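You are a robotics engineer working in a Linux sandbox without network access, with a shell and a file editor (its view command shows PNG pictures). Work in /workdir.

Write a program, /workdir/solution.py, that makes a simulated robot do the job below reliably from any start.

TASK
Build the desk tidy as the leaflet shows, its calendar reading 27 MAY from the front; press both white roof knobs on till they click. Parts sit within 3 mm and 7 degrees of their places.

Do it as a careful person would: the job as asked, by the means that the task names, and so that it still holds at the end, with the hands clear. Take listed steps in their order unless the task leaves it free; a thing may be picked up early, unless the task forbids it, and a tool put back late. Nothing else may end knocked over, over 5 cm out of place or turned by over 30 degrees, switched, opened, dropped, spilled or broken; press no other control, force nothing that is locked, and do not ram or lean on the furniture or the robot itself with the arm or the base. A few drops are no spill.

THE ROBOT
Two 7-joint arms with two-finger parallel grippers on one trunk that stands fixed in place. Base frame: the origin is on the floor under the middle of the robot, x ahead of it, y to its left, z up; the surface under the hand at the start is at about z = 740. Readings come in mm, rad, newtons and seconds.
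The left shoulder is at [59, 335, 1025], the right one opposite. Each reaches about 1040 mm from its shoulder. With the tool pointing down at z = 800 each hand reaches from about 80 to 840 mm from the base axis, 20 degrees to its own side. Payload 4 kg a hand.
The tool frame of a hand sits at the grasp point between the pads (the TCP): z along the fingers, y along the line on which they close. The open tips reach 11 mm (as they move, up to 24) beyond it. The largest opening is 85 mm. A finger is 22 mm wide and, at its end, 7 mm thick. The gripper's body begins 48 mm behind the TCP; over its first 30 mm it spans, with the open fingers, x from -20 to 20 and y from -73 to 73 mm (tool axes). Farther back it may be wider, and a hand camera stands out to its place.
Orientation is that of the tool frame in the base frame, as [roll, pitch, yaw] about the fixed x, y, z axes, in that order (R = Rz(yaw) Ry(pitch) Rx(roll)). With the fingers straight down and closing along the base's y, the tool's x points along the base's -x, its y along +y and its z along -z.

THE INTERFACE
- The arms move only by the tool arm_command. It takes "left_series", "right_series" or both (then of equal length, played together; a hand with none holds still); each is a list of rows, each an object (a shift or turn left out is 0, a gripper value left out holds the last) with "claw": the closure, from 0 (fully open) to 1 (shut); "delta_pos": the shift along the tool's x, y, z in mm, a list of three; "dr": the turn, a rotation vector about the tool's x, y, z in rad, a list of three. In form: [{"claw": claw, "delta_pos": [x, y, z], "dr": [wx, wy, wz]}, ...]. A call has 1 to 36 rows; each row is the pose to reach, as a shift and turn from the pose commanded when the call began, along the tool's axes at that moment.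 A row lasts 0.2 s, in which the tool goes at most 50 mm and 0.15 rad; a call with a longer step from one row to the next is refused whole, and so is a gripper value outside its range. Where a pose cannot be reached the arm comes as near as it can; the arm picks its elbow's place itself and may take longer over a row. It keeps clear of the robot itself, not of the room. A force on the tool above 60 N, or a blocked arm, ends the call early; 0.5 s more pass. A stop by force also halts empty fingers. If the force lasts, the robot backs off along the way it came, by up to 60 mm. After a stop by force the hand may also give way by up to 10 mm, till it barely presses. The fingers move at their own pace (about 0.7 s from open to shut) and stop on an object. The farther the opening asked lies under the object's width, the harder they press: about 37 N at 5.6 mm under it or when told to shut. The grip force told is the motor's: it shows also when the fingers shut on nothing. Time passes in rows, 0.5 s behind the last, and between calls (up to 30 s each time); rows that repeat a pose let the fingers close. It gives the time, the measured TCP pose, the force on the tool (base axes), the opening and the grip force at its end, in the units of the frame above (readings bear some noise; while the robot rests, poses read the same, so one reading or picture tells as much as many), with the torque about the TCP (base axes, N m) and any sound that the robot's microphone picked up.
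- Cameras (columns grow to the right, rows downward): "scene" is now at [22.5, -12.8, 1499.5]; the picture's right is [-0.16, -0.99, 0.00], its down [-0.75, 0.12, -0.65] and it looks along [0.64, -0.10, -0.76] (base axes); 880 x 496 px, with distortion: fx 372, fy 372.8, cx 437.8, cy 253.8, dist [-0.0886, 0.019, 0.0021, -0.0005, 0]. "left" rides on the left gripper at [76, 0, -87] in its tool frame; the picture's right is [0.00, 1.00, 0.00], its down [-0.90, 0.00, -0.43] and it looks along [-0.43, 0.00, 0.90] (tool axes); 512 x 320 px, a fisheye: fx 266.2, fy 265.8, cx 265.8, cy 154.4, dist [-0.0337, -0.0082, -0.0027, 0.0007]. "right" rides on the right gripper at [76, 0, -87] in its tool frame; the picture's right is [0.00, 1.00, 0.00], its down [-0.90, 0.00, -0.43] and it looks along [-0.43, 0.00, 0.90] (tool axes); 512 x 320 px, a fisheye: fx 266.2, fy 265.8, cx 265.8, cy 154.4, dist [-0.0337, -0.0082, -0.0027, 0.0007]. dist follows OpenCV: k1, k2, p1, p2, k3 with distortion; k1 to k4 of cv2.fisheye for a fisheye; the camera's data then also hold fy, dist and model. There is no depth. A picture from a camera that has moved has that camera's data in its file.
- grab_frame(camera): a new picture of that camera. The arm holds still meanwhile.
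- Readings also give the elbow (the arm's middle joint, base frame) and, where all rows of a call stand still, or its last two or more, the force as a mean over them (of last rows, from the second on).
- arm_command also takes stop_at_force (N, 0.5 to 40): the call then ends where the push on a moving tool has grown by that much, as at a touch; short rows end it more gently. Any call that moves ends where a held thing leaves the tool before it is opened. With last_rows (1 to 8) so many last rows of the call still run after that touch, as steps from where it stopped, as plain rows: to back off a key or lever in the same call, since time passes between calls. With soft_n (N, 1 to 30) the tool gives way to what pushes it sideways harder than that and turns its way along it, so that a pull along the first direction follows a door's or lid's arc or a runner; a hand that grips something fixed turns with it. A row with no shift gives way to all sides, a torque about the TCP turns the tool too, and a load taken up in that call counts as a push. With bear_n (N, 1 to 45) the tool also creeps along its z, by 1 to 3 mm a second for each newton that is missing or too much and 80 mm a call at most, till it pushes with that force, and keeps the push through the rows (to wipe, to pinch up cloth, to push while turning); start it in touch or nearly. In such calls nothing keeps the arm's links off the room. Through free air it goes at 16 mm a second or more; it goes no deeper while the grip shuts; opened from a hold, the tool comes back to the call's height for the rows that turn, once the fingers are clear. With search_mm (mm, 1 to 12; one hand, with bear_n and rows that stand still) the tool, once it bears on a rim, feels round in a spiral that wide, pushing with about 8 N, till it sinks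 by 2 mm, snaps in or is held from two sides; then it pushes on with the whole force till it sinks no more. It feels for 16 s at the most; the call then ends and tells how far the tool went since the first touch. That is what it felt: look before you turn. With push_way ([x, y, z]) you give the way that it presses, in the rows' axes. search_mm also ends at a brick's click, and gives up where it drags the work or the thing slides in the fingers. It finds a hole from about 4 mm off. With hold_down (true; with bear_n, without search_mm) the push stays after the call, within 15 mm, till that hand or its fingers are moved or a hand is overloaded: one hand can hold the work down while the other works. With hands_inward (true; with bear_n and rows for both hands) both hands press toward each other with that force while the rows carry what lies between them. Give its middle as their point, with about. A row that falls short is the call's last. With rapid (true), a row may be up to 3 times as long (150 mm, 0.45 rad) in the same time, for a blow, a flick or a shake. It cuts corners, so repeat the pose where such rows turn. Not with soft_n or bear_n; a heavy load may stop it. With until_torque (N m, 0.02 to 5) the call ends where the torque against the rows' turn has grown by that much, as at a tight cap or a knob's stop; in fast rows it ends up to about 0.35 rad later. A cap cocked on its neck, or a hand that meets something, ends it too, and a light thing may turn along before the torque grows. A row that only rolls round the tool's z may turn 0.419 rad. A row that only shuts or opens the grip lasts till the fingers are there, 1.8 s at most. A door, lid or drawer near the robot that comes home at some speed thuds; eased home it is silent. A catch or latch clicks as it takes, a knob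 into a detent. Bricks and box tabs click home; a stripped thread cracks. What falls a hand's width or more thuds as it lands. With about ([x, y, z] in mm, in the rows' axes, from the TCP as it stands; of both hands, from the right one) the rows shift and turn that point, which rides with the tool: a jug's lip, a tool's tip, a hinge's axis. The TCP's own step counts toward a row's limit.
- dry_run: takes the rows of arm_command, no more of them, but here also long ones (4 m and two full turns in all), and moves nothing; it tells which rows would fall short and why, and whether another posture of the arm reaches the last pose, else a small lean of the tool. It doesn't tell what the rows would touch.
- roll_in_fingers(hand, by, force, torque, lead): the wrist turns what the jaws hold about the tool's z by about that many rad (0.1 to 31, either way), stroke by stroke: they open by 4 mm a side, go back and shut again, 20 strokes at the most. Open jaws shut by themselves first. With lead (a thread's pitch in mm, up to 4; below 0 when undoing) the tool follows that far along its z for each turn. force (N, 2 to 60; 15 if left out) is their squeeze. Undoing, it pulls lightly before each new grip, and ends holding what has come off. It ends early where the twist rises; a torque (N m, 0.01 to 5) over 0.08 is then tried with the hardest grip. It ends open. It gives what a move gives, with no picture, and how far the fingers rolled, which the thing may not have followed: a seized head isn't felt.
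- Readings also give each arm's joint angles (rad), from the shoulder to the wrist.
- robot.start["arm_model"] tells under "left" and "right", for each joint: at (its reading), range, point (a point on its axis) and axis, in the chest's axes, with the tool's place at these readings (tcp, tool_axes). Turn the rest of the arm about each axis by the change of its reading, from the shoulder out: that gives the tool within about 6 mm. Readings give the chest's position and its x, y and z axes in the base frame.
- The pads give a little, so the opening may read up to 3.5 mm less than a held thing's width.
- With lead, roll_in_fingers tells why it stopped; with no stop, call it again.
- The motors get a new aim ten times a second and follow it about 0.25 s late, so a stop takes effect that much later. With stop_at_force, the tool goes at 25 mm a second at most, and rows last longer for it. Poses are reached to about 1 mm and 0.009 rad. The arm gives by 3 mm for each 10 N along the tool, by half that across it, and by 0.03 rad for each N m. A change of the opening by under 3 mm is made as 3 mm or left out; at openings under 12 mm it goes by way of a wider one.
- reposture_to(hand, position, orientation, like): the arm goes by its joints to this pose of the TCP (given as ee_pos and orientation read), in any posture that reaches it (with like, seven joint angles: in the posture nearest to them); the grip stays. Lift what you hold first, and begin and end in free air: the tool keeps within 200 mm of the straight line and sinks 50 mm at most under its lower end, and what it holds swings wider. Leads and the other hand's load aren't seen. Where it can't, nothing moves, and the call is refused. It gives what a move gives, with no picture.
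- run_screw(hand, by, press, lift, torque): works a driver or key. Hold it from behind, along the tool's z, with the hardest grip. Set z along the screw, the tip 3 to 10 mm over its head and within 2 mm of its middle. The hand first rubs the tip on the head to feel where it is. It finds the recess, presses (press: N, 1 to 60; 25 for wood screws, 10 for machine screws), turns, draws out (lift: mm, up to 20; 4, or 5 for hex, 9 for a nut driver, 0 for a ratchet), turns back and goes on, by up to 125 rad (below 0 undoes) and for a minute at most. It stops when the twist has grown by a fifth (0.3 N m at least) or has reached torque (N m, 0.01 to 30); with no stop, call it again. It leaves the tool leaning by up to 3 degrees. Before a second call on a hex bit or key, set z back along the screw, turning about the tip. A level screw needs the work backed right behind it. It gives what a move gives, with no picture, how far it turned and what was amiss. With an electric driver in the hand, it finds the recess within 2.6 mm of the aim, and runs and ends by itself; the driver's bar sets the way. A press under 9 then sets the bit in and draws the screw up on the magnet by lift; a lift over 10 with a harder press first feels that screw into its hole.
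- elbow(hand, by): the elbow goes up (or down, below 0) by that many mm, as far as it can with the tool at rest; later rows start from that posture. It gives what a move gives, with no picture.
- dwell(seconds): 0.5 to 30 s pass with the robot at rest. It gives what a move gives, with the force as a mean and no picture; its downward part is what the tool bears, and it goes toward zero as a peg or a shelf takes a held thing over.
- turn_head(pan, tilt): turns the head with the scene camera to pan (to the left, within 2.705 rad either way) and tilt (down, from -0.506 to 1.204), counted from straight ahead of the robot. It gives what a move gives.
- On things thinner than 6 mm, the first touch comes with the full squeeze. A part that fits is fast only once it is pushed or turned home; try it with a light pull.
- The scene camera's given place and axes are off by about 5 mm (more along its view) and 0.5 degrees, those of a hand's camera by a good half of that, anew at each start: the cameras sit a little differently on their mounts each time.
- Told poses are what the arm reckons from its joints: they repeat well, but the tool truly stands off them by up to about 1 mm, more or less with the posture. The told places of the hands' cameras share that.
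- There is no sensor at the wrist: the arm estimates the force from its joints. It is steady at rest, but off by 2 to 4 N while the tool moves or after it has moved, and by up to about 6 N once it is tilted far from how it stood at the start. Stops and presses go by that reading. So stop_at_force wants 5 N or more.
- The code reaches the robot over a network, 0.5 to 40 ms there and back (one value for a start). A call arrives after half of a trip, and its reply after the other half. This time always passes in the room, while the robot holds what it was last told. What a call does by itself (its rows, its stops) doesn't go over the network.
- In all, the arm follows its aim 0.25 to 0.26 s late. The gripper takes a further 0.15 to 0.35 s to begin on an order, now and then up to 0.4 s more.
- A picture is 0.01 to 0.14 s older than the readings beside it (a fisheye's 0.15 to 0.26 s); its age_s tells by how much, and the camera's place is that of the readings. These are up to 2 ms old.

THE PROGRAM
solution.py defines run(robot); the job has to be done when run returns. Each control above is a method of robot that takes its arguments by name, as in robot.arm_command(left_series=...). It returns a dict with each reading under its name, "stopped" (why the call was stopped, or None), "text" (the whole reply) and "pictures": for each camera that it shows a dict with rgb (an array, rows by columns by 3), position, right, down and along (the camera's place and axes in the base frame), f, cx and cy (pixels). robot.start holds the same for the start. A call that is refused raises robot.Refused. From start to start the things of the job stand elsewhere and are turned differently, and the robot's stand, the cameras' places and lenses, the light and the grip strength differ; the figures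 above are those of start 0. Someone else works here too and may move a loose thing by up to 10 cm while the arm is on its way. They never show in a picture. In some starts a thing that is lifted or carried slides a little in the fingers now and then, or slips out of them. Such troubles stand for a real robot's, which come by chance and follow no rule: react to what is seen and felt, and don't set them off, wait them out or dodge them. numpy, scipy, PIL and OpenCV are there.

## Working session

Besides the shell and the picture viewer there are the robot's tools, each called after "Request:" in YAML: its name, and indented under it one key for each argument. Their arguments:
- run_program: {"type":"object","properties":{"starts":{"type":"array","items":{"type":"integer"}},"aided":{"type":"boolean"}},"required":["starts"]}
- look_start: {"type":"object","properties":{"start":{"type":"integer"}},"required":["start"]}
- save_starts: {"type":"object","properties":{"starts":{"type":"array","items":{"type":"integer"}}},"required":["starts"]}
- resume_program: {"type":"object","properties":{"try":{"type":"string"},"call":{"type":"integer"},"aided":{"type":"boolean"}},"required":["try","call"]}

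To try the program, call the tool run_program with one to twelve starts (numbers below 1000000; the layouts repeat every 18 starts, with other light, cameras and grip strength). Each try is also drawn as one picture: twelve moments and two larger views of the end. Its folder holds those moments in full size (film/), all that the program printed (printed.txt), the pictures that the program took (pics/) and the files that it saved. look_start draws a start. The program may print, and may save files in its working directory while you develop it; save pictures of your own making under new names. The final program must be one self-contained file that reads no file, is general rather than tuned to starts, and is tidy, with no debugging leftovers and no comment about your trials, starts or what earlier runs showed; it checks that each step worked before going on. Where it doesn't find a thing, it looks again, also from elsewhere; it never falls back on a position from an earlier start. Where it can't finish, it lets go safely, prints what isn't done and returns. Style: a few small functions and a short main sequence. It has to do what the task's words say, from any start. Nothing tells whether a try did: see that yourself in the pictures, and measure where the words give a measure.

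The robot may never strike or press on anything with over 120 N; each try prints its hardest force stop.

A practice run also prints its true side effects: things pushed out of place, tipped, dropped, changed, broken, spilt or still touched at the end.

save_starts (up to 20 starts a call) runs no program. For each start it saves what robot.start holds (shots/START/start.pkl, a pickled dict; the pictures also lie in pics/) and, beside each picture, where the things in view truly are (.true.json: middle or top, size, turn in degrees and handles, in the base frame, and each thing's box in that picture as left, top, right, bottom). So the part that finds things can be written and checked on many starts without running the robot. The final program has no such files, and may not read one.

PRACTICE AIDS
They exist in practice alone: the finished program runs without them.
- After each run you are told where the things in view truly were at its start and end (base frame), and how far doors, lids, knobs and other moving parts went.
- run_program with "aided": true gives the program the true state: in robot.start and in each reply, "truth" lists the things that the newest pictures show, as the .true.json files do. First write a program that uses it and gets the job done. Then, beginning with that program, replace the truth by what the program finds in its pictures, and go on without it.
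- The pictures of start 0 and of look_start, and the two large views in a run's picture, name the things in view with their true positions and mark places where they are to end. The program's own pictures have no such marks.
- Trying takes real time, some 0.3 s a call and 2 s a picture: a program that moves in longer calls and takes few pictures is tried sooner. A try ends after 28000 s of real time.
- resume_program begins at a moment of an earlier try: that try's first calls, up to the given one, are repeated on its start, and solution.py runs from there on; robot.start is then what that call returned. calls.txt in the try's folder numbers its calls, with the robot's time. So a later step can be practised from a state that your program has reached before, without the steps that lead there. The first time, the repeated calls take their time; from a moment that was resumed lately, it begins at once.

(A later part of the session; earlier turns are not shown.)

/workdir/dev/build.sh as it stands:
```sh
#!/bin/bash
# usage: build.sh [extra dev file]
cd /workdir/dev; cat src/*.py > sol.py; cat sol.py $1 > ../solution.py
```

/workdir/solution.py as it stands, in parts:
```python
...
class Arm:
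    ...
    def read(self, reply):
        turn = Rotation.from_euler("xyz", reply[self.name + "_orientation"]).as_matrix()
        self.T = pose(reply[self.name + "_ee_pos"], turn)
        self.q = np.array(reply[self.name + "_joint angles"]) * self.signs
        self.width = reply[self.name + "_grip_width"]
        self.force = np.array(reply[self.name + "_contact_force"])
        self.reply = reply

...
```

```bash
cd /workdir/dev && cat src/60_plan.py src/70_job.py; cat mock.py; cat ed.py; cat tv.py
```

```text
# ---------------------------------------------------------------- planning

Step = namedtuple("Step", "arm grip opening take leave final")


def let_go_width(grip):
    return min(max(grip.width + 7, 12), OPEN)


def staging_poses(desk, part):
    """Poses on free spots of the table in which a part can be laid down to be gripped anew."""
    spots = np.mgrid[300:760:12, -500:500:12, TABLE_TOP:TABLE_TOP + 1].reshape(3, -1).T
    spare = np.minimum(desk.free_space(part)(spots) - np.linalg.norm(part.shape.size) / 2, 55)
    best = [spots[np.argmax(6 * spare - np.linalg.norm(spots[:, :2] - [480, y], axis=1))] for y in (-230, 230)]
    return [pose(at, Z * a * DEG) @ rest for at in best for a in range(0, 360, 45) for rest in part.shape.rests]


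def leeways(part):
    """Poses that the closing fingers may bring a part into, each with its angle to them and a fee.

    At the edge of the reach a loose part may be turned a little, and the back wall leant in its stand.
    """
    if part.home is None and not part.placed:
        return [(turned(part.T, a * DEG, part.shape.middle), a, abs(a) / 4) for a in (0, 15, -15, 30, -30)]
    leans = (0, 3, -3, 6, -6) if part.shape is BACK_WALL else (0,)
    return [(part.T @ spin(X, a * DEG), a, a * a / 5) for a in leans]


def plan(desk, part):
    """The first step of the handiest way to bring a part to its place, laying it down on the way if need be."""
    starts, slack, fees = zip(*leeways(part))
    goals = [desk.goal(part) @ S for S in part.same]
    nodes = np.array([*starts, *goals, *staging_poses(desk, part)])
    index = np.arange(len(nodes))[:, None]
    is_start, is_goal = index < len(starts), (index >= len(starts)) & (index < len(starts) + len(goals))
    options = list(itertools.product(desk.arms, part.grips))

    tools = nodes[:, None] @ np.array([grip.T for grip in part.grips])
    lifted = tools.copy()
    lifted[..., 2, 3] += np.where(is_start, desk.lift(part), 60)
    costs = np.hstack([arm.strain(tools) + arm.strain(lifted) + is_start * (
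        0.3 * arm.detour(tools) + 2 * (arm.aim is arm.rest)) for arm in desk.arms]) + [g.cost for _, g in options]
    costs[:len(starts)] += np.c_[list(fees)]
    lowest = np.stack([(nodes[:, 2, :3] @ put(grip.T, gripper(round(grip.width)).box_corners).T).min(1)
                       for grip in part.grips] * 2, 1) + nodes[:, 2, 3:] - TABLE_TOP
    drop = np.where(is_goal, 0, np.maximum(1.5 - lowest, 0))
    may_set = np.tile(np.arange(len(part.grips)) < len(part.holds), 2)
    take = np.where(~is_goal & (drop < 1.2), costs, np.inf)
    leave = np.where(np.where(is_goal, may_set, ~is_start & (drop < 8)), costs + drop / 2, np.inf)

    def opening(node, grip):
        angle = abs(slack[node]) * DEG if node < len(starts) else 0
        return min(grip.width / np.cos(angle) + 22 * np.tan(angle) + 16, OPEN)

    @lru_cache(maxsize=None)
    def can_take(node, option):
        grip = options[option][1]
        hand = Body(gripper(round(opening(node, grip))), nodes[node] @ grip.T)
        lying = Body(part.shape, part.T if node < len(starts) else nodes[node])
        return hand.clearance([lying], 2) > 0.2 and all(
            desk.room([Body(hand.shape, raised(hand.T, rise))], part, enough=2) > 0.2 for rise in (0, 25, 50))

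    @lru_cache(maxsize=None)
    def can_leave(node, option):
        arm, grip = options[option]
        if is_goal[node, 0]:
            way = [desk.goal(part) @ W @ inv(desk.goal(part)) @ nodes[node] @ grip.T for W in part.way]
        else:
            way = [raised(nodes[node] @ grip.T, drop[node, option])]
        hands = [Body(gripper(round(grip.width)), T) for T in way] + [Body(gripper(round(let_go_width(grip))), way[-1])]
        return arm.strain(np.array([*way, raised(way[-1], 120 * is_goal[node, 0])])).max() < np.inf and (
            desk.room(hands, part, enough=2) > 0.2)

    for _ in range(600):
        value = np.where(is_goal[:, 0], 0, np.inf)
        for _ in range(5):
            onward = (leave + value[:, None]).min(0)
            value = np.where(is_goal[:, 0], 0, (take + onward).min(1) + 12)
        node, steps = np.argmin(value[:len(starts)]), []
        if value[node] == np.inf:
            break
        while not is_goal[node, 0] and len(steps) < 6:
            option = np.argmin(take[node] + onward)
            steps.append((node, option, np.argmin(leave[:, option] + value)))
            node = steps[-1][2]
        for a, option, b in steps:
            take[a, option] += 0 if can_take(a, option) else np.inf
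            leave[b, option] += 0 if can_leave(b, option) else np.inf
        if all(take[a, option] + leave[b, option] < np.inf for a, option, b in steps):
            a, option, b = steps[0]
            arm, grip = options[option]
            NOTE("plan", part.name, arm.name, len(steps), round(value[a], 1), "slack", slack[a], "w", grip.width,
                 "tilts", np.degrees(np.arccos(-np.array([(nodes[n] @ options[o][1].T)[2, 2] for x, o, y in steps for n in (x, y)]).clip(-1, 1))).round())
            return Step(arm, grip, opening(a, grip), nodes[a], raised(nodes[b], drop[b, option]), is_goal[b, 0])
    raise Trouble(f"there is no way to grip and place the {part.name}")


def drag_route(desk):
    """Poses that slide and turn the tidy, round the loose parts, till it faces the robot within easy reach."""
    cell, turn = 12, 10 * DEG
    here = np.r_[desk.base.T[:2, 3], heading(desk.base.T)]
    grid = here + np.moveaxis(np.mgrid[-26:27, -26:27, 0:36], 0, -1) * [cell, cell, turn]
    rim = BASE.frame[BASE.frame[:, 2] == 0] @ [1, 1j, 0]
    rim = np.unique(rim)[::2] * np.exp(1j * grid[..., 2:]) + (grid @ [1, 1j, 0])[..., None]
    gaps = desk.free_space(*desk.tidy())(np.stack([rim.real, rim.imag], -1)).min(-1)
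    toll = 0.2 + 300 * np.exp(-gaps / 5)
    off = np.hypot(grid[..., 0] - 480, grid[..., 1] - 10) / cell
    askew = np.abs(np.angle(np.exp(1j * (grid[..., 2] + np.pi / 2)))) / turn
    value = ending = 0.5 * off ** 2 + 6 * askew ** 2 + 6 * toll
    moves = np.moveaxis(np.mgrid[-1:2, -1:2, -1:2], 0, -1)
    lengths = np.linalg.norm(moves * [1, 1, 1.5], axis=-1)
    for _ in range(120):
        value = np.minimum(value, toll + ndimage.grey_erosion(value, structure=-lengths, mode="wrap"))
        value[[0, -1]], value[:, [0, -1]] = 1e9, 1e9
    path, moves, lengths = [np.array([26, 26, 0])], moves.reshape(-1, 3), np.where(lengths, lengths, np.inf).ravel()
    while value[tuple(path[-1] % value.shape)] < ending[tuple(path[-1] % value.shape)] and len(path) < 120:
        path.append(path[-1] + moves[np.argmin(value[tuple(((path[-1] + moves) % value.shape).T)] + lengths)])
    NOTE("drag", len(path), "gaps", [int(gaps[tuple(p % value.shape)]) for p in path[::3]], grid[tuple(path[-1] % value.shape)] / [1, 1, DEG])
    path = ndimage.uniform_filter1d(np.array([path[0], *path, path[-1]], float) - path[0], 3, 0, mode="nearest")
    return [pose([x, y, desk.base.T[2, 3]], Z * a) for x, y, a in here + path * [cell, cell, turn]]


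# ---------------------------------------------------------------- handling

def hand_room(desk, T, gap):
    """How far the hand has to rise from T to be free of everything, open or shut."""
    return max(desk.headroom(gripper(width), T, gap=gap) for width in (0, 40, OPEN))


def take_hold(desk, arm, T, opening, width):
    """Comes down round a part and shuts the fingers; tells whether they hold something that wide."""
    above = raised(T, max(arm.aim[2, 3] - T[2, 3], 0))
    arm.move(above, above, width=opening)
    if arm.move(T, step=5, stop_at_force=10):
        arm.grip(0)
        NOTE("grip", width, arm.width)
        if max(width - 4, 1) < arm.width < width + 2:
            return True
    NOTE("missed", arm.reply["stopped"], arm.T[2, 3] - T[2, 3])
    arm.grip(opening)
    arm.move(above)
    return False


def pick_up(desk, part):
    """Finds a part, grips it and lifts it; gives the planned step."""
    views = find(desk, part)
    step = plan(desk, part)
    arm, T, before = ready(desk, step.arm), step.take @ step.grip.T, part.T
    desk.travel(arm, raised(T, hand_room(desk, T, 15)), OPEN)
    if not settle(desk, [arm.look(), *views], part, [part.T]):
        raise Mishap("it is no longer where it was")
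    T, rise = part.T @ inv(before) @ T, desk.lift(part)
    if not take_hold(desk, arm, T, step.opening, step.grip.width):
        raise Mishap("the fingers missed it")
    miss = twist(inv(arm.T) @ T) * [1, 0, 1, 0, 1, 0]
    part.parent, part.local, part.placed, arm.held = arm, pose(miss[:3], miss[3:]) @ inv(step.grip.T), False, part
    arm.move(raised(T, 12), step=6) and arm.move(raised(T, rise), step=20)
    check_hold(arm, step)
    return step


def check_hold(arm, step):
    if not max(step.grip.width - 4, 1) < arm.width < step.grip.width + 2:
        raise Mishap("it slipped out of the fingers")


def measure_held(arm, views):
    """Fits the held part's pose in the fingers, which leave it free only along their pads."""
    part, pads = arm.held, Body(None, pose(15 * Z))
    model = Body(part.shape, inv(pads.T) @ part.local, pads)
    turns = [1e-4] * 3 if part.shape is KNOB else [0.004, 0.03, 0.004]
    views = [view.seen_from(view.told @ inv(arm.mount)) for view in views]
    share = fit(views, [model], {pads: [1.5, 0.3, 1.5, *turns]}, (), (6, 4, 3, 2, 1.5, 1.5))[0]
    NOTE("held", share, twist(pose(-15 * Z) @ pads.T) / [1, 1, 1, DEG, DEG, DEG])
    part.local = model.T


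def let_go(desk, arm, width):
    """Opens the fingers and takes the hand up and away."""
    arm.move(arm.T)
    part, T = arm.held, arm.T @ arm.held.local
    arm.grip(width)
    part.parent, part.local, arm.held = None, T, None
    arm.move(raised(arm.aim, hand_room(desk, arm.aim, 12)), step=15)


def lay_down(desk, part, step):
    """Lays the held part on the table, to be gripped anew."""
    arm = step.arm
    desk.travel(arm, raised(step.leave @ inv(part.local), desk.headroom(part.shape, step.leave) + 20))
    check_hold(arm, step)
    measure_held(arm, [arm.look()])
    T = step.leave @ inv(part.local)
    arm.move(raised(T, 6), step=10) and arm.feel(raised(T, -0.5))
    let_go(desk, arm, min(step.grip.width + 16, OPEN))
    part.T, part.home = raised(step.leave, TABLE_TOP - put(step.leave, part.shape.frame)[:, 2].min()), None


FEELERS = [(0, 0)] + [(r * np.cos(a), r * np.sin(a)) for r, n in ((0.8, 4), (1.3, 8), (2.2, 10))
                      for a in np.arange(n) * 2 * np.pi / n]


def lower(desk, arm, part):
    """Leads the held part along its way into its place; where it meets a rim, tries a little to the side."""
    goal, end = desk.goal(part), part.way[-1]
    for x, y in FEELERS:
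        frame = goal @ pose([x, y, 0])
        height = (inv(goal) @ part.T)[2, 3] + 2.5
        way = [W for W in part.way if W[2, 3] < height] or [end]
        over = pose([*way[0][:2, 3], height], way[0][:3, :3])
        arm.move(raised(arm.aim, 2.5), frame @ over @ inv(part.local), step=5)
        arm.feel(*(frame @ W @ inv(part.local) for W in [*way, raised(end, 0 if end[2, 3] else -2)]))
        left = (inv(goal) @ part.T)[2, 3] - end[2, 3]
        NOTE("lower", (x, y), left, arm.force, arm.reply["stopped"])
        if left < (9 if part.shape is KNOB else 1.5):
            return
    raise Mishap("it does not go in")


def press_on(desk, arm, part):
    """Presses the held knob down its peg."""
    arm.feel(raised(desk.goal(part), -12) @ inv(part.local), force=30)
    NOTE("press", (inv(desk.goal(part)) @ part.T)[2, 3], arm.force, arm.reply["text"][:300])


def set_in(desk, part, step):
    """Brings the held part over its place, measures both, and sets it in."""
    arm = step.arm
    part.local = part.local @ inv(step.leave) @ desk.goal(part)

    def over(height):
        return raised(desk.goal(part) @ part.way[0] @ inv(part.local), height)

    mouth = desk.headroom(part.shape, desk.goal(part) @ part.way[0], gap=3.5)
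    desk.travel(arm, over(mouth + 30))
    check_hold(arm, step)
    views = desk.stereo(arm)
    if np.mean(measure_tidy(desk, views)) < 0.5 and not find_tidy(desk, views):
        raise Mishap("the tidy is no longer where it was")
    measure_held(arm, views)
    arm.move(over(mouth + 30), over(mouth + 2), step=15)
    views.append(arm.look())
    measure_tidy(desk, views)
    measure_held(arm, views[-1:])
    check_hold(arm, step)
    lower(desk, arm, part)
    if part.shape is KNOB:
        press_on(desk, arm, part)
    let_go(desk, arm, let_go_width(step.grip))
    part.parent, part.placed = desk.base, True
    part.T = desk.goal(part) @ pose(part.way[-1][:3, 3] * [1, 1, 0])
    if part.push and part.way[-1][1, 3] < -2:
        push_home(desk, arm, part)


def push_home(desk, arm, part):
    """Pushes a part to the back with the shut fingers."""
    goal = desk.goal(part)
    short = min((inv(goal) @ part.T)[1, 3], 0)
    tips = np.array([0, part.shape.lo[1] - 6.7, part.shape.lo[2] + part.push + tip_reach(0)])
    start, end = (goal @ aimed(tips + Y * y, -Z, Y * np.sign(arm.aim[:3, 1] @ goal[:3, 1])) for y in (short - 6, 0.6))
    above = raised(start, hand_room(desk, start, 10))
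    arm.move(above, above, width=0)
    arm.move(start, step=5, stop_at_force=10) and arm.feel(end, force=8)
    NOTE("push", (inv(end) @ arm.T)[:3, 3], arm.reply["stopped"])
    arm.move(pose(-5 * goal[:3, 1]) @ arm.aim, above, step=15)
    part.T = goal


def examine(desk, arm, parts):
    """Looks down at the tidy from two places and measures the given parts in it afresh; gives their shares."""
    above = arm.lifted(arm.aim, arm.aim[2, 3] + hand_room(desk, arm.aim, 25))
    arm.move(above, above, width=OPEN)
    views = desk.stereo(arm)
    measure_tidy(desk, views)
    others = desk.things(*parts)
    free = {part: [1.5, 1.5, 1.5, *[1e-4 if part.shape is KNOB else 0.02] * 3] for part in parts}
    return fit(views, parts, free, others)


def sits_well(desk, arm, part):
    share = examine(desk, arm, [part])[0]
    off = twist(inv(desk.base.T @ part.place) @ part.T)
    NOTE("SITS", part.name, share, off / [1, 1, 1, DEG, DEG, DEG])
    return share > 0.35 and np.linalg.norm(off[:3]) < 2.8 and np.linalg.norm(off[3:]) < 5 * DEG


def recover(desk, part):
    """After a mishap: whatever a hand still holds is laid on the table, else the hand just comes up."""
    for arm in desk.arms:
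        if arm.held:
            if arm.width > 1:
                raise Trouble(f"the {part.name} is stuck in the hand")
            T = part.T
            part.parent, part.home, arm.held = None, None, None
            part.local = pose([*T[:2, 3], desk.floor(T[:3, 3])]) @ part.shape.rests[0]
            arm.grip(OPEN)


def install(desk, part):
    """Puts one part in its place and sees that it sits there."""
    for _ in range(10):
        try:
            step = pick_up(desk, part)
            if not step.final:
                lay_down(desk, part, step)
                continue
            set_in(desk, part, step)
            if sits_well(desk, step.arm, part):
                return
            NOTE("BAD", part.name)
            return
        except Mishap as why:
            print(f"{part.name}: {why}; trying again")
            recover(desk, part)
    raise Trouble(f"the {part.name} would not go in its place")


def bring_round(desk):
    """Slides the tidy by its back wall till it faces the robot, where both hands reach all of it."""
    wall = desk.parts["back wall"]
    for _ in range(4):
        route = np.array(drag_route(desk))
        if len(route) < 6:
            return
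        options = []
        for arm, grip in itertools.product(desk.arms, wall.holds):
            tools = route @ wall.place @ grip.T
            smooth = np.abs(np.diff(arm.posture(tools), axis=0)).max(1) < 0.7
            tools = tools[:np.argmin(np.r_[smooth, False]) + 1]
            cost = arm.strain(tools).mean() + arm.strain(raised(tools[[0, -1]], 50)).sum() + grip.cost
            if desk.room([Body(gripper(22), T) for T in tools[::3]], *desk.tidy()) > 3:
                options.append((cost + 3 * (arm.aim is arm.rest) - 2 * len(tools), arm, grip, tools))
        cost, arm, grip, tools = min(options, key=lambda o: o[0], default=[np.inf] * 4)
        if cost == np.inf:
            return
        NOTE("dragging", arm.name, len(tools), len(route), cost)
        desk.travel(ready(desk, arm), raised(tools[0], 40))
        if take_hold(desk, arm, tools[0], 26, grip.width):
            arm.move(*tools, step=10)
            desk.base.T = route[np.argmin([np.dot(apart(T, arm.T), [1, 70]) for T in tools])]
            arm.grip(26)
            arm.move(raised(arm.aim, 40))
        wall.local = wall.place
        sits_well(desk, arm, wall)


def run(robot):
    desk = Desk(robot)
    try:
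        survey(desk)
        ready(desk, handiest(desk, desk.base.middle))
        for part in desk.parts.values():
            install(desk, part)
            if part.shape is BACK_WALL:
                bring_round(desk)
    except (Trouble, robot.Refused) as why:
        print("Stopped:", why)
        print("Not done:", ", ".join(part.name for part in desk.parts.values() if not part.placed))
    for arm in desk.arms:
        desk.park(arm)
# kinematic mock: perfect vision, checks planning and travel
from t10 import *
import sol, traceback
class Refused(Exception): pass
class M:
    Refused=Refused
    def __init__(s,k):
        s.start=R(k).start; s.st=dict(s.start); s.t=0; s.n=0; s.desk=None
    def setT(s,h,T):
        s.st[h+'_ee_pos']=T[:3,3]; s.st[h+'_orientation']=Rotation.from_matrix(T[:3,:3]).as_euler('xyz'); a=s.desk.arms[HANDS.index(h)]; q=a.posture(T)
        if np.isnan(q).any(): print('   UNREACHABLE',h,T[:3,3].round(),[f.name for f in traceback.extract_stack()[-6:-2]])
        else: s.st[h+'_joint angles']=q*a.signs
    def out(s): s.n+=1; return dict(s.st,stopped=None,text='')
    def reposture_to(s,hand,position,orientation,like):
        s.t+=.8+abs(np.array(like)-s.st[hand+'_joint angles']).max()/.32
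        s.setT(hand,pose(position,Rotation.from_euler('xyz',orientation).as_matrix())); return s.out()
    def arm_command(s,**kw):
        h=[h for h in HANDS if h+'_series' in kw][0]; rows=kw[h+'_series']; a=s.desk.arms[HANDS.index(h)]; s.t+=.5+.2*len(rows)
        s.setT(h,a.aim@pose(rows[-1]['delta_pos'],rows[-1]['dr']))
        if 'claw' in rows[-1]: s.st[h+'_grip_width']=85*(1-rows[-1]['claw']) or W[0]; s.t+=.7
        return s.out()
    def dwell(s,seconds): s.t+=seconds; return s.out()
W=[0]; DBG={}
def go(k,lay,verbose):
    m=M(k); d=Desk(m); m.desk=d
    sol.NOTE=lambda *w: print('  ',*[('%.1f'%x if isinstance(x,float) else x) for x in w]) if w[0] in verbose and (w[0]!='plan' or w[3]>1 or w[4]>16) else None
    for a in d.arms: d.park(a); a.calibrated=True
    for n,T in lay.items(): (d.parts[n] if n in d.parts else getattr(d,n)).local=T
    for n in [*RACKED,'back wall']: d.parts[n].home=d.parts[n].T
    Arm.look=lambda s: (m.dwell(.5),None)[1]
    sol.recognise=sol.settle=sol.read_prints=lambda *a: True
    sol.measure_tidy=lambda *a:[1]; sol.measure_held=lambda *a:None; sol.fit=lambda *a:[1]
    th=sol.take_hold
    def t(desk,arm,T,o,w): W[0]=w; r=th(desk,arm,T,o,w); W[0]=0; return r
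    sol.take_hold=t
    try:
        for p in d.parts.values():
            t0=time.time(); install(d,p)
            if p.shape is BACK_WALL: bring_round(d)
            if 'time' in verbose: print('  ',p.name,'sim %.0f cpu %.1f'%(m.t,time.time()-t0))
        print(k,'OK sim %.0f calls %d'%(m.t,m.n))
    except Trouble as e: print(k,'FAIL',p.name,e,[f.name+str(f.lineno) for f in traceback.extract_tb(e.__traceback__)][2:]); DBG.update(d=d,e=e)
    sol.take_hold=th
def layout(k):
    L=pickle.load(open(f'/tmp/lay{k}.pkl','rb')); D=data(k); K={p.name:p for p in kit()}
    for n,m in NAMES.items():
        t=truth(D,n)
        if t: L[m]=tpose(t[0],BASE if m=='base' else K[m].shape)
    c=L['cream cube']; L['cream cube']=pose(c[:3,3],Z*(-np.pi/2+(heading(c)+np.pi/4)%(np.pi/2)-np.pi/4))@spin(X,-np.pi/2)
    L['roof'][2,3]=753
    return L
if __name__=='__main__':
    for k in map(int,sys.argv[2:]): go(k,layout(k),sys.argv[1].split(','))
def sub(f,a,b,n=1):
    f='/workdir/dev/'+f if f[0]!='/' else f
    s=open(f).read(); assert a in s,(f,a); open(f,'w').write(s.replace(a,b,n))
def between(f,a,b,new):
    f='/workdir/dev/'+f
    s=open(f).read(); i=s.index(a); j=s.index(b,i) if b else len(s); open(f,'w').write(s[:i]+new+s[j:])
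import sys,json,glob,pickle,time
sys.path.insert(0,'/workdir/dev')
from sol import *
np.set_printoptions(precision=2,suppress=True,linewidth=200)
KS=[0,1,2,3,4,5,6,7,8,9,11]
def data(k,r=8):
    D=pickle.load(open(f'/workdir/runs/{r:03d}_start{k}/data.pkl','rb'))
    for v in D.values():
        for p in v: p['rgb']=cv2.imdecode(np.frombuffer(p['rgb'],np.uint8),1)
    return D
def mk(p,mount): 
    if p['model']=='fisheye':
        tool=pose(*p['tool']); v=View(p,tool@p.get('camera',CAM0),mount,[Body(gripper(round(p.get('width',85)),1),tool)]); v.tool=tool
    else: v=View(p,picture_pose(p),mount)
    v.raw=p['rgb']; return v
CAM0=aimed([76.3,0,-86.1],[-.4305,0,.9026],np.array([-.9026,0,-.4305]))
def truth(D,n): return sorted([t for t in D['scene'][0]['truth'] if t['name']==n],key=lambda t:-t['centre'][1])
def tpose(t,shape): return pose(t['centre'],Z*t['yaw']*DEG)@pose(-shape.middle)
def save(f,im): cv2.imwrite(f,np.ascontiguousarray(np.clip(im,0,255).astype(np.uint8)[...,::-1]))
def draw(v,bodies,s=4,crop=None,others=(),size=None,gain=1):
    im=cv2.resize(np.clip(getattr(v,'raw',v.rgb)*float(gain),0,255).astype(np.uint8),None,fx=s,fy=s,interpolation=cv2.INTER_CUBIC); al=[]
    for b in bodies:
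        P=put(b.T,v.edge_points(b,[*bodies,*others])[:,:3])
        uv=(v.pixels(P)+.5)*s-.5
        for u in uv: cv2.circle(im,(int(u[0]*16),int(u[1]*16)),16,(255,0,0),-1,cv2.LINE_AA,4)
    if size:
        c=(v.pixels(bodies[0].middle if crop is None else np.array(crop,float))+.5)*s
        im=cv2.getRectSubPix(im,size,(float(c[0]),float(c[1])))
    return im
def grid(ims,n):
    ims=list(ims)
    while len(ims)%n: ims.append(ims[0]*0)
    return np.vstack([np.hstack(ims[i:i+n]) for i in range(0,len(ims),n)])
def rect(v,O,ex,ey,w,h,s):
    a,b=np.meshgrid(np.arange(int(w*s))/s,np.arange(int(h*s))/s)
    return cv2.remap(getattr(v,'raw',v.rgb),v.pixels(np.array(O)+a[...,None]*np.array(ex)+b[...,None]*np.array(ey)).astype(np.float32),None,cv2.INTER_CUBIC)
def calib(D,h):
    m=Camera(); vs=[mk(p,m) for p in D['cal'+h]]; b=Body(BASE,tpose(truth(D,'desk tidy base')[0],BASE))
    q=fit(vs,[b],{b:[5,5,2,.004,.004,.05],m:[3,3,3,.006,.006,.006]},reaches=(8,6,5,4,3,2,1.5,1.5,1.5))
    return m,b,vs,q
def measure(sets,shape,iters=4,label=''):
    """sets: [(views, body)]; shifts of each coordinate plane of the shape, with the poses"""
    P0,AL=shape.edges[:,:3],shape.edges[:,3:]; planes=sorted({(k,round(p[k],2)) for p,a in zip(P0,AL) for k in range(3) if not a[k] and abs(a).max()==1}); n=len(planes)
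    M=np.zeros((len(P0),3,n))
    for i,(p,a) in enumerate(zip(P0,AL)):
        for k in range(3):
            if not a[k] and abs(a).max()==1: M[i,k,planes.index((k,round(p[k],2)))]=1
    d=np.zeros(n); N=n+6*len(sets)
    shown={(id(v),id(b)):v.sees(put(b.T,P0),[b]+list(getattr(b,'others',[]))) for vs,b in sets for v in vs}
    for reach in (4,3,3,2,2,1.5,1.5,1.5):
        E=np.c_[P0+M@d,AL]; A=[];y=[];w=[]
        for j,(vs,b) in enumerate(sets):
            for v in vs:
                m=shown[id(v),id(b)]
                if not m.any(): continue
                P,sl,tg=v.traces(b.T,E[m]); off,st=v.nearest_edges(v.pixels(P),tg,reach); ac=np.einsum('ni,nij->nj',tg[:,::-1]*[-1,1],sl); r=np.zeros((len(P),N)); r[:,:n]=np.einsum('ni,nij->nj',ac@b.T[:3,:3],M[m]); r[:,n+6*j:n+6*j+6]=motion_terms(ac,P,b.T)
                A.append(r);y.append(off);w.append(st)
        A=np.vstack(A);y=np.concatenate(y);w=np.concatenate(w); pr=np.r_[np.ones(n)*.3,np.tile([.05,.05,.05,1e5,1e5,10],len(sets))]; s=np.zeros(N)
        for sc in (reach,reach/2,reach/4):
            ww=4*w/(1+((y-A@s)/sc)**2)**2; H=A.T*ww@A; s=np.linalg.solve(H+np.diag(pr),A.T@(ww*y)-pr*np.r_[d,np.zeros(N-n)])
        d+=s[:n]
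        for j,(vs,b) in enumerate(sets): b.T=b.T@pose(s[n+6*j:][:3],s[n+6*j:][3:6])
    for k in range(3): print(label,'xyz'[k],' '.join('%g>%.1f(%d)'%(v,v+d[i],H[i,i]/10) for i,(kk,v) in enumerate(planes) if kk==k))
    print(label,'z0',[round(b.T[2,3],1) for _,b in sets])
def onz(v,uv,z):
    P=np.array([600,0,z],float) if not v.fisheye else put(v.T,Z*200)*[1,1,0]+Z*z
    for i in range(30):
        P[:2]+=np.clip(np.linalg.solve(v.slope(P[None])[0][:,:2],uv-v.pixels(P)),-60,60)
    return P
```

```bash
cd /workdir/dev && ./build.sh tail.py && python3 -c "import ast;ast.parse(open('../solution.py').read())" && ls ../runs | tail -5
```

```text
009_start3
009_start7
010_start2
010_start3
010_start7
```

Request:
run_program:
  starts: [0,1,5]
  aided: true

```text
start 0: the program ran to its end; ended at 78 s after 36 calls; force stops 0; side effects: tidy back is still touched; picture: runs/011_start0/film.png
truly, at the start (base frame, mm): desk tidy base middle [582.0, -36.0, 746.0], turned 154.0 degrees; tidy back wall middle [788.0, -48.0, 783.0], turned -88.0 degrees; tall inner wall middle [735.0, 291.0, 798.0], turned -78.0 degrees; tall inner wall middle [762.0, 167.0, 798.0], turned -78.0 degrees; end wall middle [716.0, 380.0, 783.0], turned -78.0 degrees; end wall middle [744.0, 251.0, 783.0], turned -78.0 degrees; front panel middle [632.0, 330.0, 779.0], turned 102.0 degrees; front panel middle [654.0, 232.0, 779.0], turned -78.0 degrees; pen divider middle [753.0, 208.0, 779.0], turned -78.0 degrees; pen divider middle [725.0, 337.0, 779.0], turned -78.0 degrees; little drawer middle [474.0, -411.0, 752.0], turned 178.0 degrees; calendar shelf middle [436.0, -309.0, 757.0], turned 172.0 degrees; green month bar middle [495.0, -209.0, 746.0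], turned -139.0 degrees; blue month bar middle [776.0, -400.0, 752.0], turned -6.0 degrees; white month bar middle [749.0, -456.0, 752.0], turned -179.0 degrees; pink date cube middle [616.0, -178.0, 758.0], turned -104.0 degrees
truly, at the end (base frame, mm): desk tidy base middle [582.0, -36.0, 746.0], turned 154.0 degrees; tidy back wall middle [759.0, -58.0, 959.0], turned -88.0 degrees; tall inner wall middle [735.0, 291.0, 798.0], turned -78.0 degrees; tall inner wall middle [762.0, 167.0, 798.0], turned -78.0 degrees; end wall middle [716.0, 380.0, 783.0], turned -78.0 degrees; end wall middle [744.0, 251.0, 783.0], turned -78.0 degrees; front panel middle [632.0, 330.0, 779.0], turned 102.0 degrees; front panel middle [654.0, 232.0, 779.0], turned -78.0 degrees; pen divider middle [753.0, 208.0, 779.0], turned -78.0 degrees; pen divider middle [725.0, 337.0, 779.0], turned -78.0 degrees; little drawer middle [474.0, -411.0, 752.0], turned 178.0 degrees; calendar shelf middle [436.0, -309.0, 757.0], turned 172.0 degrees; green month bar middle [495.0, -209.0, 746.0], turned -139.0 degrees; blue month bar middle [776.0, -400.0, 752.0], turned -6.0 degrees; white month bar middle [749.0, -456.0, 752.0], turned -179.0 degrees; pink date cube middle [616.0, -178.0, 758.0], turned -104.0 degrees
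Stopped: it found no way there; nothing moved
Not done: back wall, left tall wall, right tall wall, left end wall, right end wall, left front panel, right front panel, left divider, right divider, drawer, shelf, green bar, blue bar, white bar, pink cube, cream cube, roof, left knob, right knob, flower
y", line 1613, in call
    out = getattr(self.r, name)(**kw)
           ~~~~~~~~~~~~^^
Refused: it found no way there; nothing moved

start 1: the program ran to its end; ended at 334 s after 215 calls; force stops 0; side effects: none; picture: runs/011_start1/film.png
truly, at the start (base frame, mm): desk tidy base middle [472.0, -4.0, 746.0], turned 5.0 degrees; tidy back wall middle [668.0, -60.0, 783.0], turned -87.0 degrees; tall inner wall middle [601.0, 281.0, 798.0], turned -91.0 degrees; tall inner wall middle [599.0, 155.0, 798.0], turned -91.0 degrees; end wall middle [603.0, 372.0, 783.0], turned -91.0 degrees; end wall middle [601.0, 240.0, 783.0], turned -91.0 degrees; front panel middle [511.0, 343.0, 779.0], turned 89.0 degrees; front panel middle [509.0, 243.0, 779.0], turned -91.0 degrees; pen divider middle [600.0, 196.0, 779.0], turned -91.0 degrees; pen divider middle [602.0, 328.0, 779.0], turned -91.0 degrees; little drawer middle [752.0, -423.0, 756.0], turned -97.0 degrees; calendar shelf middle [323.0, -364.0, 757.0], turned -10.0 degrees; green month bar middle [544.0, -146.0, 746.0], turned 51.0 degrees; blue month bar middle [439.0, -180.0, 746.0], turned -75.0 degrees; white month bar middle [859.0, -222.0, 746.0], turned 101.0 degrees; pink date cube middle [655.0, -575.0, 758.0], turned -48.0 degrees
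truly, at the end (base frame, mm): desk tidy base middle [399.0, 20.0, 746.0], turned -84.0 degrees; tidy back wall middle [423.0, 23.0, 784.0], turned -84.0 degrees; tall inner wall middle [395.0, 57.0, 799.0], turned -84.0 degrees; tall inner wall middle [403.0, -18.0, 799.0], turned -84.0 degrees; end wall middle [603.0, 372.0, 783.0], turned -91.0 degrees; end wall middle [601.0, 240.0, 783.0], turned -91.0 degrees; front panel middle [511.0, 343.0, 779.0], turned 89.0 degrees; front panel middle [509.0, 243.0, 779.0], turned -91.0 degrees; pen divider middle [600.0, 196.0, 779.0], turned -91.0 degrees; pen divider middle [602.0, 328.0, 779.0], turned -91.0 degrees; little drawer middle [752.0, -423.0, 756.0], turned -97.0 degrees; calendar shelf middle [323.0, -364.0, 757.0], turned -10.0 degrees; green month bar middle [544.0, -146.0, 746.0], turned 51.0 degrees; blue month bar middle [439.0, -180.0, 746.0], turned -75.0 degrees; white month bar middle [859.0, -222.0, 746.0], turned 101.0 degrees; pink date cube middle [655.0, -575.0, 758.0], turned -48.0 degrees
Stopped: the left end wall is not to be found
Not done: left end wall, right end wall, left front panel, right front panel, left divider, right divider, drawer, shelf, green bar, blue bar, white bar, pink cube, cream cube, roof, left knob, right knob, flower

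start 5: the program ran to its end; ended at 155 s after 91 calls; force stops 0; side effects: tidy back is still touched; picture: runs/011_start5/film.png
truly, at the start (base frame, mm): desk tidy base middle [540.0, -95.0, 746.0], turned -130.0 degrees; tidy back wall middle [740.0, -86.0, 783.0], turned -88.0 degrees; tall inner wall middle [695.0, 256.0, 798.0], turned -81.0 degrees; tall inner wall middle [715.0, 131.0, 798.0], turned -81.0 degrees; end wall middle [680.0, 345.0, 783.0], turned -81.0 degrees; end wall middle [701.0, 215.0, 783.0], turned -81.0 degrees; front panel middle [594.0, 300.0, 779.0], turned 99.0 degrees; front panel middle [610.0, 201.0, 779.0], turned -81.0 degrees; pen divider middle [709.0, 171.0, 779.0], turned -81.0 degrees; pen divider middle [687.0, 302.0, 779.0], turned -81.0 degrees; little drawer middle [544.0, -582.0, 752.0], turned -173.0 degrees; calendar shelf middle [667.0, -615.0, 757.0], turned 6.0 degrees; green month bar middle [341.0, -507.0, 746.0], turned -85.0 degrees; blue month bar middle [872.0, -293.0, 746.0], turned 180.0 degrees; white month bar middle [870.0, -524.0, 746.0], turned -17.0 degrees; pink date cube middle [409.0, -395.0, 758.0], turned -95.0 degrees
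truly, at the end (base frame, mm): desk tidy base middle [540.0, -95.0, 746.0], turned -130.0 degrees; tidy back wall middle [224.0, -410.0, 1002.0], turned 0.0 degrees; tall inner wall middle [695.0, 256.0, 798.0], turned -81.0 degrees; tall inner wall middle [715.0, 131.0, 798.0], turned -81.0 degrees; end wall middle [680.0, 345.0, 783.0], turned -81.0 degrees; end wall middle [701.0, 215.0, 783.0], turned -81.0 degrees; front panel middle [594.0, 300.0, 779.0], turned 99.0 degrees; front panel middle [610.0, 201.0, 779.0], turned -81.0 degrees; pen divider middle [709.0, 171.0, 779.0], turned -81.0 degrees; pen divider middle [687.0, 302.0, 779.0], turned -81.0 degrees; little drawer middle [544.0, -582.0, 752.0], turned -173.0 degrees; calendar shelf middle [667.0, -615.0, 757.0], turned 6.0 degrees; green month bar middle [341.0, -507.0, 746.0], turned -85.0 degrees; blue month bar middle [872.0, -293.0, 746.0], turned 180.0 degrees; white month bar middle [870.0, -524.0, 746.0], turned -17.0 degrees; pink date cube middle [409.0, -395.0, 758.0], turned -95.0 degrees
back wall: it does not go in; trying again
Stopped: the back wall is stuck in the hand
Not done: back wall, left tall wall, right tall wall, left end wall, right end wall, left front panel, right front panel, left divider, right divider, drawer, shelf, green bar, blue bar, white bar, pink cube, cream cube, roof, left knob, right knob, flower
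```

```bash
cd /workdir/runs && ls 011_start0 && for k in 0 1 5; do echo "--- $k"; cat 011_start$k/log.txt | cut -c1-260; done
```

```text
calls.txt
film
film.png
log.txt
pics
printed.txt
rec.pkl
solution.py
--- 0
19@58 tidy [0.9] [582.42 -35.97 753.17] 154.83
19@58 tidy [0.75] [582.45 -35.98 753.14] -25.15
19@58 mount right 5 [-2.1   2.07  0.7   0.17  0.11 -0.21] [-1.3  -1.92  0.15]
19@58 ===== back wall
25@63 settle back wall 0.91 0.85 1
25@63 plan back wall right 1 20.80 slack 3 w 6 tilts [40. 40.]
28@68 settle back wall 0.88 0.81 1
31@72 grip 6 6.00
35@77 REFUSED reposture_to it found no way there; nothing moved
36@77 REFUSED reposture_to it found no way there; nothing moved
36@77 CRASH Traceback (most recent call last):
  File "solution.py", line 1648, in run
    _run(_Rec(robot))
    ~~~~^^^^^^^^^^^^^
  File "solution.py", line 1590, in run
    desk.park(arm)
    ~~~~~~~~~^^^^^
  File "solution.py", line 945, in park
    self.travel(arm, arm.rest)
    ~~~~~~~~~~~^^^^^^^^^^^^^^^
  File "solution.py", line 940, in travel
    if not arm.jump(U):
           ~~~~~~~~^^^
  File "solution.py", line 814, in jump
    self.read(self.robot.reposture_to(hand=self.name, position=T[:3, 3].tolist(),
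              ~~~~~~~~~~~~~~~~~~~~~~~^^^^^^^^^^^^^^^^^^^^^^^^^^^^^^^^^^^^^^^^^^^^
                                      orientation=Rotation.from_matrix(T[:3, :3]).as_euler("xyz").tolist(),
                                      ^^^^^^^^^^^^^^^^^^^^^^^^^^^^^^^^^^^^^^^^^^^^^^^^^^^^^^^^^^^^^^^^^^^^^
                                      like=(self.posture(T) * self.signs).tolist()))
                                      ^^^^^^^^^^^^^^^^^^^^^^^^^^^^^^^^^^^^^^^^^^^^^
  File "solution.py", line 1613, in call
    out = getattr(self.r, name)(**kw)
           ~~~~~~~~~~~~^^
Refused: it found no way there; nothing moved

36@77 END real 114.84
--- 1
19@60 tidy [0.93] [472.84  -3.13 753.14] 5.53
19@60 tidy [0.78] [472.85  -3.15 753.11] -174.49
19@60 mount left 5 [ 1.82  0.93  3.75  0.14  0.13 -0.13] [-4.83 -5.4   0.12]
19@60 ===== back wall
25@66 settle back wall 0.92 0.88 1
25@66 plan back wall left 1 13.20 slack 0 w 6 tilts [15. 15.]
28@70 settle back wall 0.85 0.85 1
31@74 grip 6 5.90
41@89 tidy [1.] [473.02  -2.96 753.47] 5.44
41@89 held 0.83 [ 0.27  0.15  1.93  0.01  1.03 -0.01]
44@92 tidy [0.99] [473.03  -3.03 753.53] 5.46
44@92 held 0.82 [-0.17 -0.    0.71  0.    0.41 -0.  ]
46@95 lower (0,0) 6.45 [-0.2  0.2  0.5] stopped in row 8 (left hand): the force on the tool changed by as much as was asked; the commanded pose now lies on the row's line, as far along as the tool got
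48@97 lower (0.80,0.00) -0.92 [-1.4  0.3  2.2] None
57@105 tidy [0.92 0.78] [472.46  -3.51 752.81] 5.54
57@105 SITS back wall 0.83 [ 0.25 -1.05 -2.23 -0.88 -0.26 -0.1 ]
57@105 drag 10 gaps [35, 52, 51, 37] [400.46  20.49 275.54]
57@105 dragging left 12 12 -23.80
61@114 grip 6 5.90
70@125 tidy [0.95 0.91] [400.42  20.77 752.95] -83.81
70@125 SITS back wall 0.91 [ 0.07  0.04 -0.1   0.03 -0.05 -0.17]
70@125 drag 1 gaps [39] [400.42  20.77 -83.81]
70@125 ===== left tall wall
76@132 settle left tall wall 0.76 0.76 1
76@132 plan left tall wall left 1 12.40 slack 0 w 6 tilts [1. 0.]
79@136 settle left tall wall 0.75 0.74 1
82@142 grip 6 5.90
92@152 tidy [0.84 0.88] [400.46  20.67 753.04] -83.77
92@152 held 0.84 [-1.25  0.23  4.11  0.04 -1.99 -0.26]
95@155 tidy [0.81 0.87] [400.34  20.65 752.99] -83.75
95@155 held 0.89 [-0.07  0.08  0.29  0.01 -0.01 -0.13]
97@159 lower (0,0) 65.28 [0.5 0.9 0.1] stopped in row 9 (left hand): the force on the tool changed by as much as was asked; the commanded pose now lies on the row's line, as far along as the tool got
99@166 lower (0.80,0.00) -2.90 [-0.9  0.7 -0.2] None
108@174 tidy [0.89 0.85 0.84] [400.18  20.36 753.16] -83.74
108@174 SITS left tall wall 0.89 [ 0.27 -0.26 -0.04 -0.41 -0.14 -0.83]
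108@174 ===== right tall wall
114@179 settle right tall wall 0.73 0.52 1
114@179 plan right tall wall left 1 12.30 slack 0 w 6 tilts [0. 0.]
117@182 settle right tall wall 0.73 0.52 1
120@188 grip 6 5.90
128@196 tidy [0.8  0.86 0.83] [400.52  20.58 752.87] -83.74
128@196 held 0.79 [-1.41  0.15  3.88  0.18 -1.31 -0.01]
131@199 tidy [0.86 0.86 0.83] [400.38  20.45 753.19] -83.72
131@199 held 0.79 [-0.05 -0.02 -0.65 -0.08  1.62 -0.02]
133@205 lower (0,0) 31.31 [ 0.1  0.8 -0.1] stopped in row 24 (left hand): the force on the tool changed by as much as was asked; the commanded pose now lies on the row's line, as far along as the tool got
135@210 lower (0.80,0.00) -2.07 [ 0.   0.5 -1.1] None
144@218 tidy [0.92 0.84 0.82 0.84] [400.22  20.68 753.01] -83.83
144@218 SITS right tall wall 0.86 [ 0.4  -0.14 -0.65 -0.05 -0.05  0.11]
144@218 ===== left end wall
150@224 settle left end wall 0.08 0.00 1
153@229 guess left end wall 0.05 [634.73 412.44 743.  ]
153@229 guess left end wall 0.05 [630.14 408.73 743.  ]
168@258 tidy [0.86 0.86 0.84 0.82] [399.71  19.57 754.62] -83.84
168@258 mount right 5 [1.11 1.32 0.89 0.16 0.24 0.04] [-0.53 -1.12  1.61]
202@311 guess left end wall 0.25 [566.65 401.68 743.  ]
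202@311 guess left end wall 0.24 [590.66 339.68 743.  ]
211@324 guess left end wall 0.01 [687.6  352.86 743.  ]
211@324 guess left end wall 0.01 [693.91 354.86 743.  ]
215@334 END real 472.82
--- 5
19@62 tidy [0.78] [540.48 -95.2  752.95] 49.36
19@62 tidy [0.94] [540.51 -95.21 752.97] -130.66
19@62 mount right 5 [-0.07  2.75 -0.35  0.17 -0.08  0.15] [-6.54 11.43 -0.05]
19@62 ===== back wall
25@68 settle back wall 0.63 0.42 1
25@68 plan back wall right 1 13.80 slack 0 w 6 tilts [15. 15.]
28@71 settle back wall 0.63 0.39 1
31@76 grip 6 5.90
41@90 tidy [0.99] [541.14 -95.48 752.95] -130.72
41@90 held 0.75 [-1.44  0.46  2.64  0.13 -1.56  0.35]
44@93 tidy [0.99] [541.17 -95.4  752.92] -130.72
44@93 held 0.81 [-0.33  0.    0.71  0.01 -0.61  0.01]
46@96 lower (0,0) 7.60 [-1.3  2.1 -1.4] stopped in row 8 (right hand): the force on the tool changed by as much as was asked; the commanded pose now lies on the row's line, as far along as the tool got
48@99 lower (0.80,0.00) 7.02 [-0.4  0.5  1.3] stopped in row 6 (right hand): the force on the tool changed by as much as was asked; the commanded pose now lies on the row's line, as far along as the tool got
50@101 lower (0.00,0.80) 6.42 [-0.2  0.5 -0.3] stopped in row 5 (right hand): the force on the tool changed by as much as was asked; the commanded pose now lies on the row's line, as far along as the tool got
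52@104 lower (-0.80,0.00) 6.40 [-0.6 -0.6  0.3] stopped in row 5 (right hand): the force on the tool changed by as much as was asked; the commanded pose now lies on the row's line, as far along as the tool got
54@106 lower (-0.00,-0.80) 6.29 [-0.3 -0.4  1. ] stopped in row 5 (right hand): the force on the tool changed by as much as was asked; the commanded pose now lies on the row's line, as far along as the tool got
56@109 lower (1.30,0.00) 6.18 [-0.6  1.3  0.2] stopped in row 5 (right hand): the force on the tool changed by as much as was asked; the commanded pose now lies on the row's line, as far along as the tool got
58@111 lower (0.92,0.92) 6.18 [-0.3 -0.6  0.3] stopped in row 5 (right hand): the force on the tool changed by as much as was asked; the commanded pose now lies on the row's line, as far along as the tool got
60@114 lower (0.00,1.30) 6.09 [-0.1  1.4  0.4] stopped in row 5 (right hand): the force on the tool changed by as much as was asked; the commanded pose now lies on the row's line, as far along as the tool got
62@116 lower (-0.92,0.92) 6.19 [-0.8  0.6  0.3] stopped in row 5 (right hand): the force on the tool changed by as much as was asked; the commanded pose now lies on the row's line, as far along as the tool got
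64@119 lower (-1.30,0.00) 6.40 [0.3 1.2 0.2] stopped in row 5 (right hand): the force on the tool changed by as much as was asked; the commanded pose now lies on the row's line, as far along as the tool got
66@122 lower (-0.92,-0.92) 6.39 [0.6 0.9 1.1] stopped in row 5 (right hand): the force on the tool changed by as much as was asked; the commanded pose now lies on the row's line, as far along as the tool got
68@124 lower (-0.00,-1.30) 6.28 [-1.  1.  1.] stopped in row 5 (right hand): the force on the tool changed by as much as was asked; the commanded pose now lies on the row's line, as far along as the tool got
70@126 lower (0.92,-0.92) 6.30 [-0.5  0.5  1.4] stopped in row 5 (right hand): the force on the tool changed by as much as was asked; the commanded pose now lies on the row's line, as far along as the tool got
72@129 lower (2.20,0.00) 6.20 [-0.6  1.6  0.2] stopped in row 5 (right hand): the force on the tool changed by as much as was asked; the commanded pose now lies on the row's line, as far along as the tool got
74@132 lower (1.78,1.29) 6.12 [-0.1  1.1 -1. ] stopped in row 5 (right hand): the force on the tool changed by as much as was asked; the commanded pose now lies on the row's line, as far along as the tool got
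76@134 lower (0.68,2.09) 6.54 [-0.8  1.   1. ] stopped in row 5 (right hand): the force on the tool changed by as much as was asked; the commanded pose now lies on the row's line, as far along as the tool got
78@137 lower (-0.68,2.09) 6.23 [ 0.   1.9 -0.3] stopped in row 5 (right hand): the force on the tool changed by as much as was asked; the commanded pose now lies on the row's line, as far along as the tool got
80@139 lower (-1.78,1.29) 6.12 [-1.4  0.5  0.8] stopped in row 5 (right hand): the force on the tool changed by as much as was asked; the commanded pose now lies on the row's line, as far along as the tool got
82@142 lower (-2.20,0.00) 6.20 [0.  0.6 1.4] stopped in row 5 (right hand): the force on the tool changed by as much as was asked; the commanded pose now lies on the row's line, as far along as the tool got
84@144 lower (-1.78,-1.29) 6.27 [0.3 0.4 1.7] stopped in row 5 (right hand): the force on the tool changed by as much as was asked; the commanded pose now lies on the row's line, as far along as the tool got
86@146 lower (-0.68,-2.09) 6.08 [0.3 0.  0.5] stopped in row 5 (right hand): the force on the tool changed by as much as was asked; the commanded pose now lies on the row's line, as far along as the tool got
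88@149 lower (0.68,-2.09) 5.98 [-0.1 -0.3  0.3] stopped in row 5 (right hand): the force on the tool changed by as much as was asked; the commanded pose now lies on the row's line, as far along as the tool got
90@152 lower (1.78,-1.29) 6.20 [1.  1.5 0.9] stopped in row 5 (right hand): the force on the tool changed by as much as was asked; the commanded pose now lies on the row's line, as far along as the tool got
91@156 END real 231.99
```

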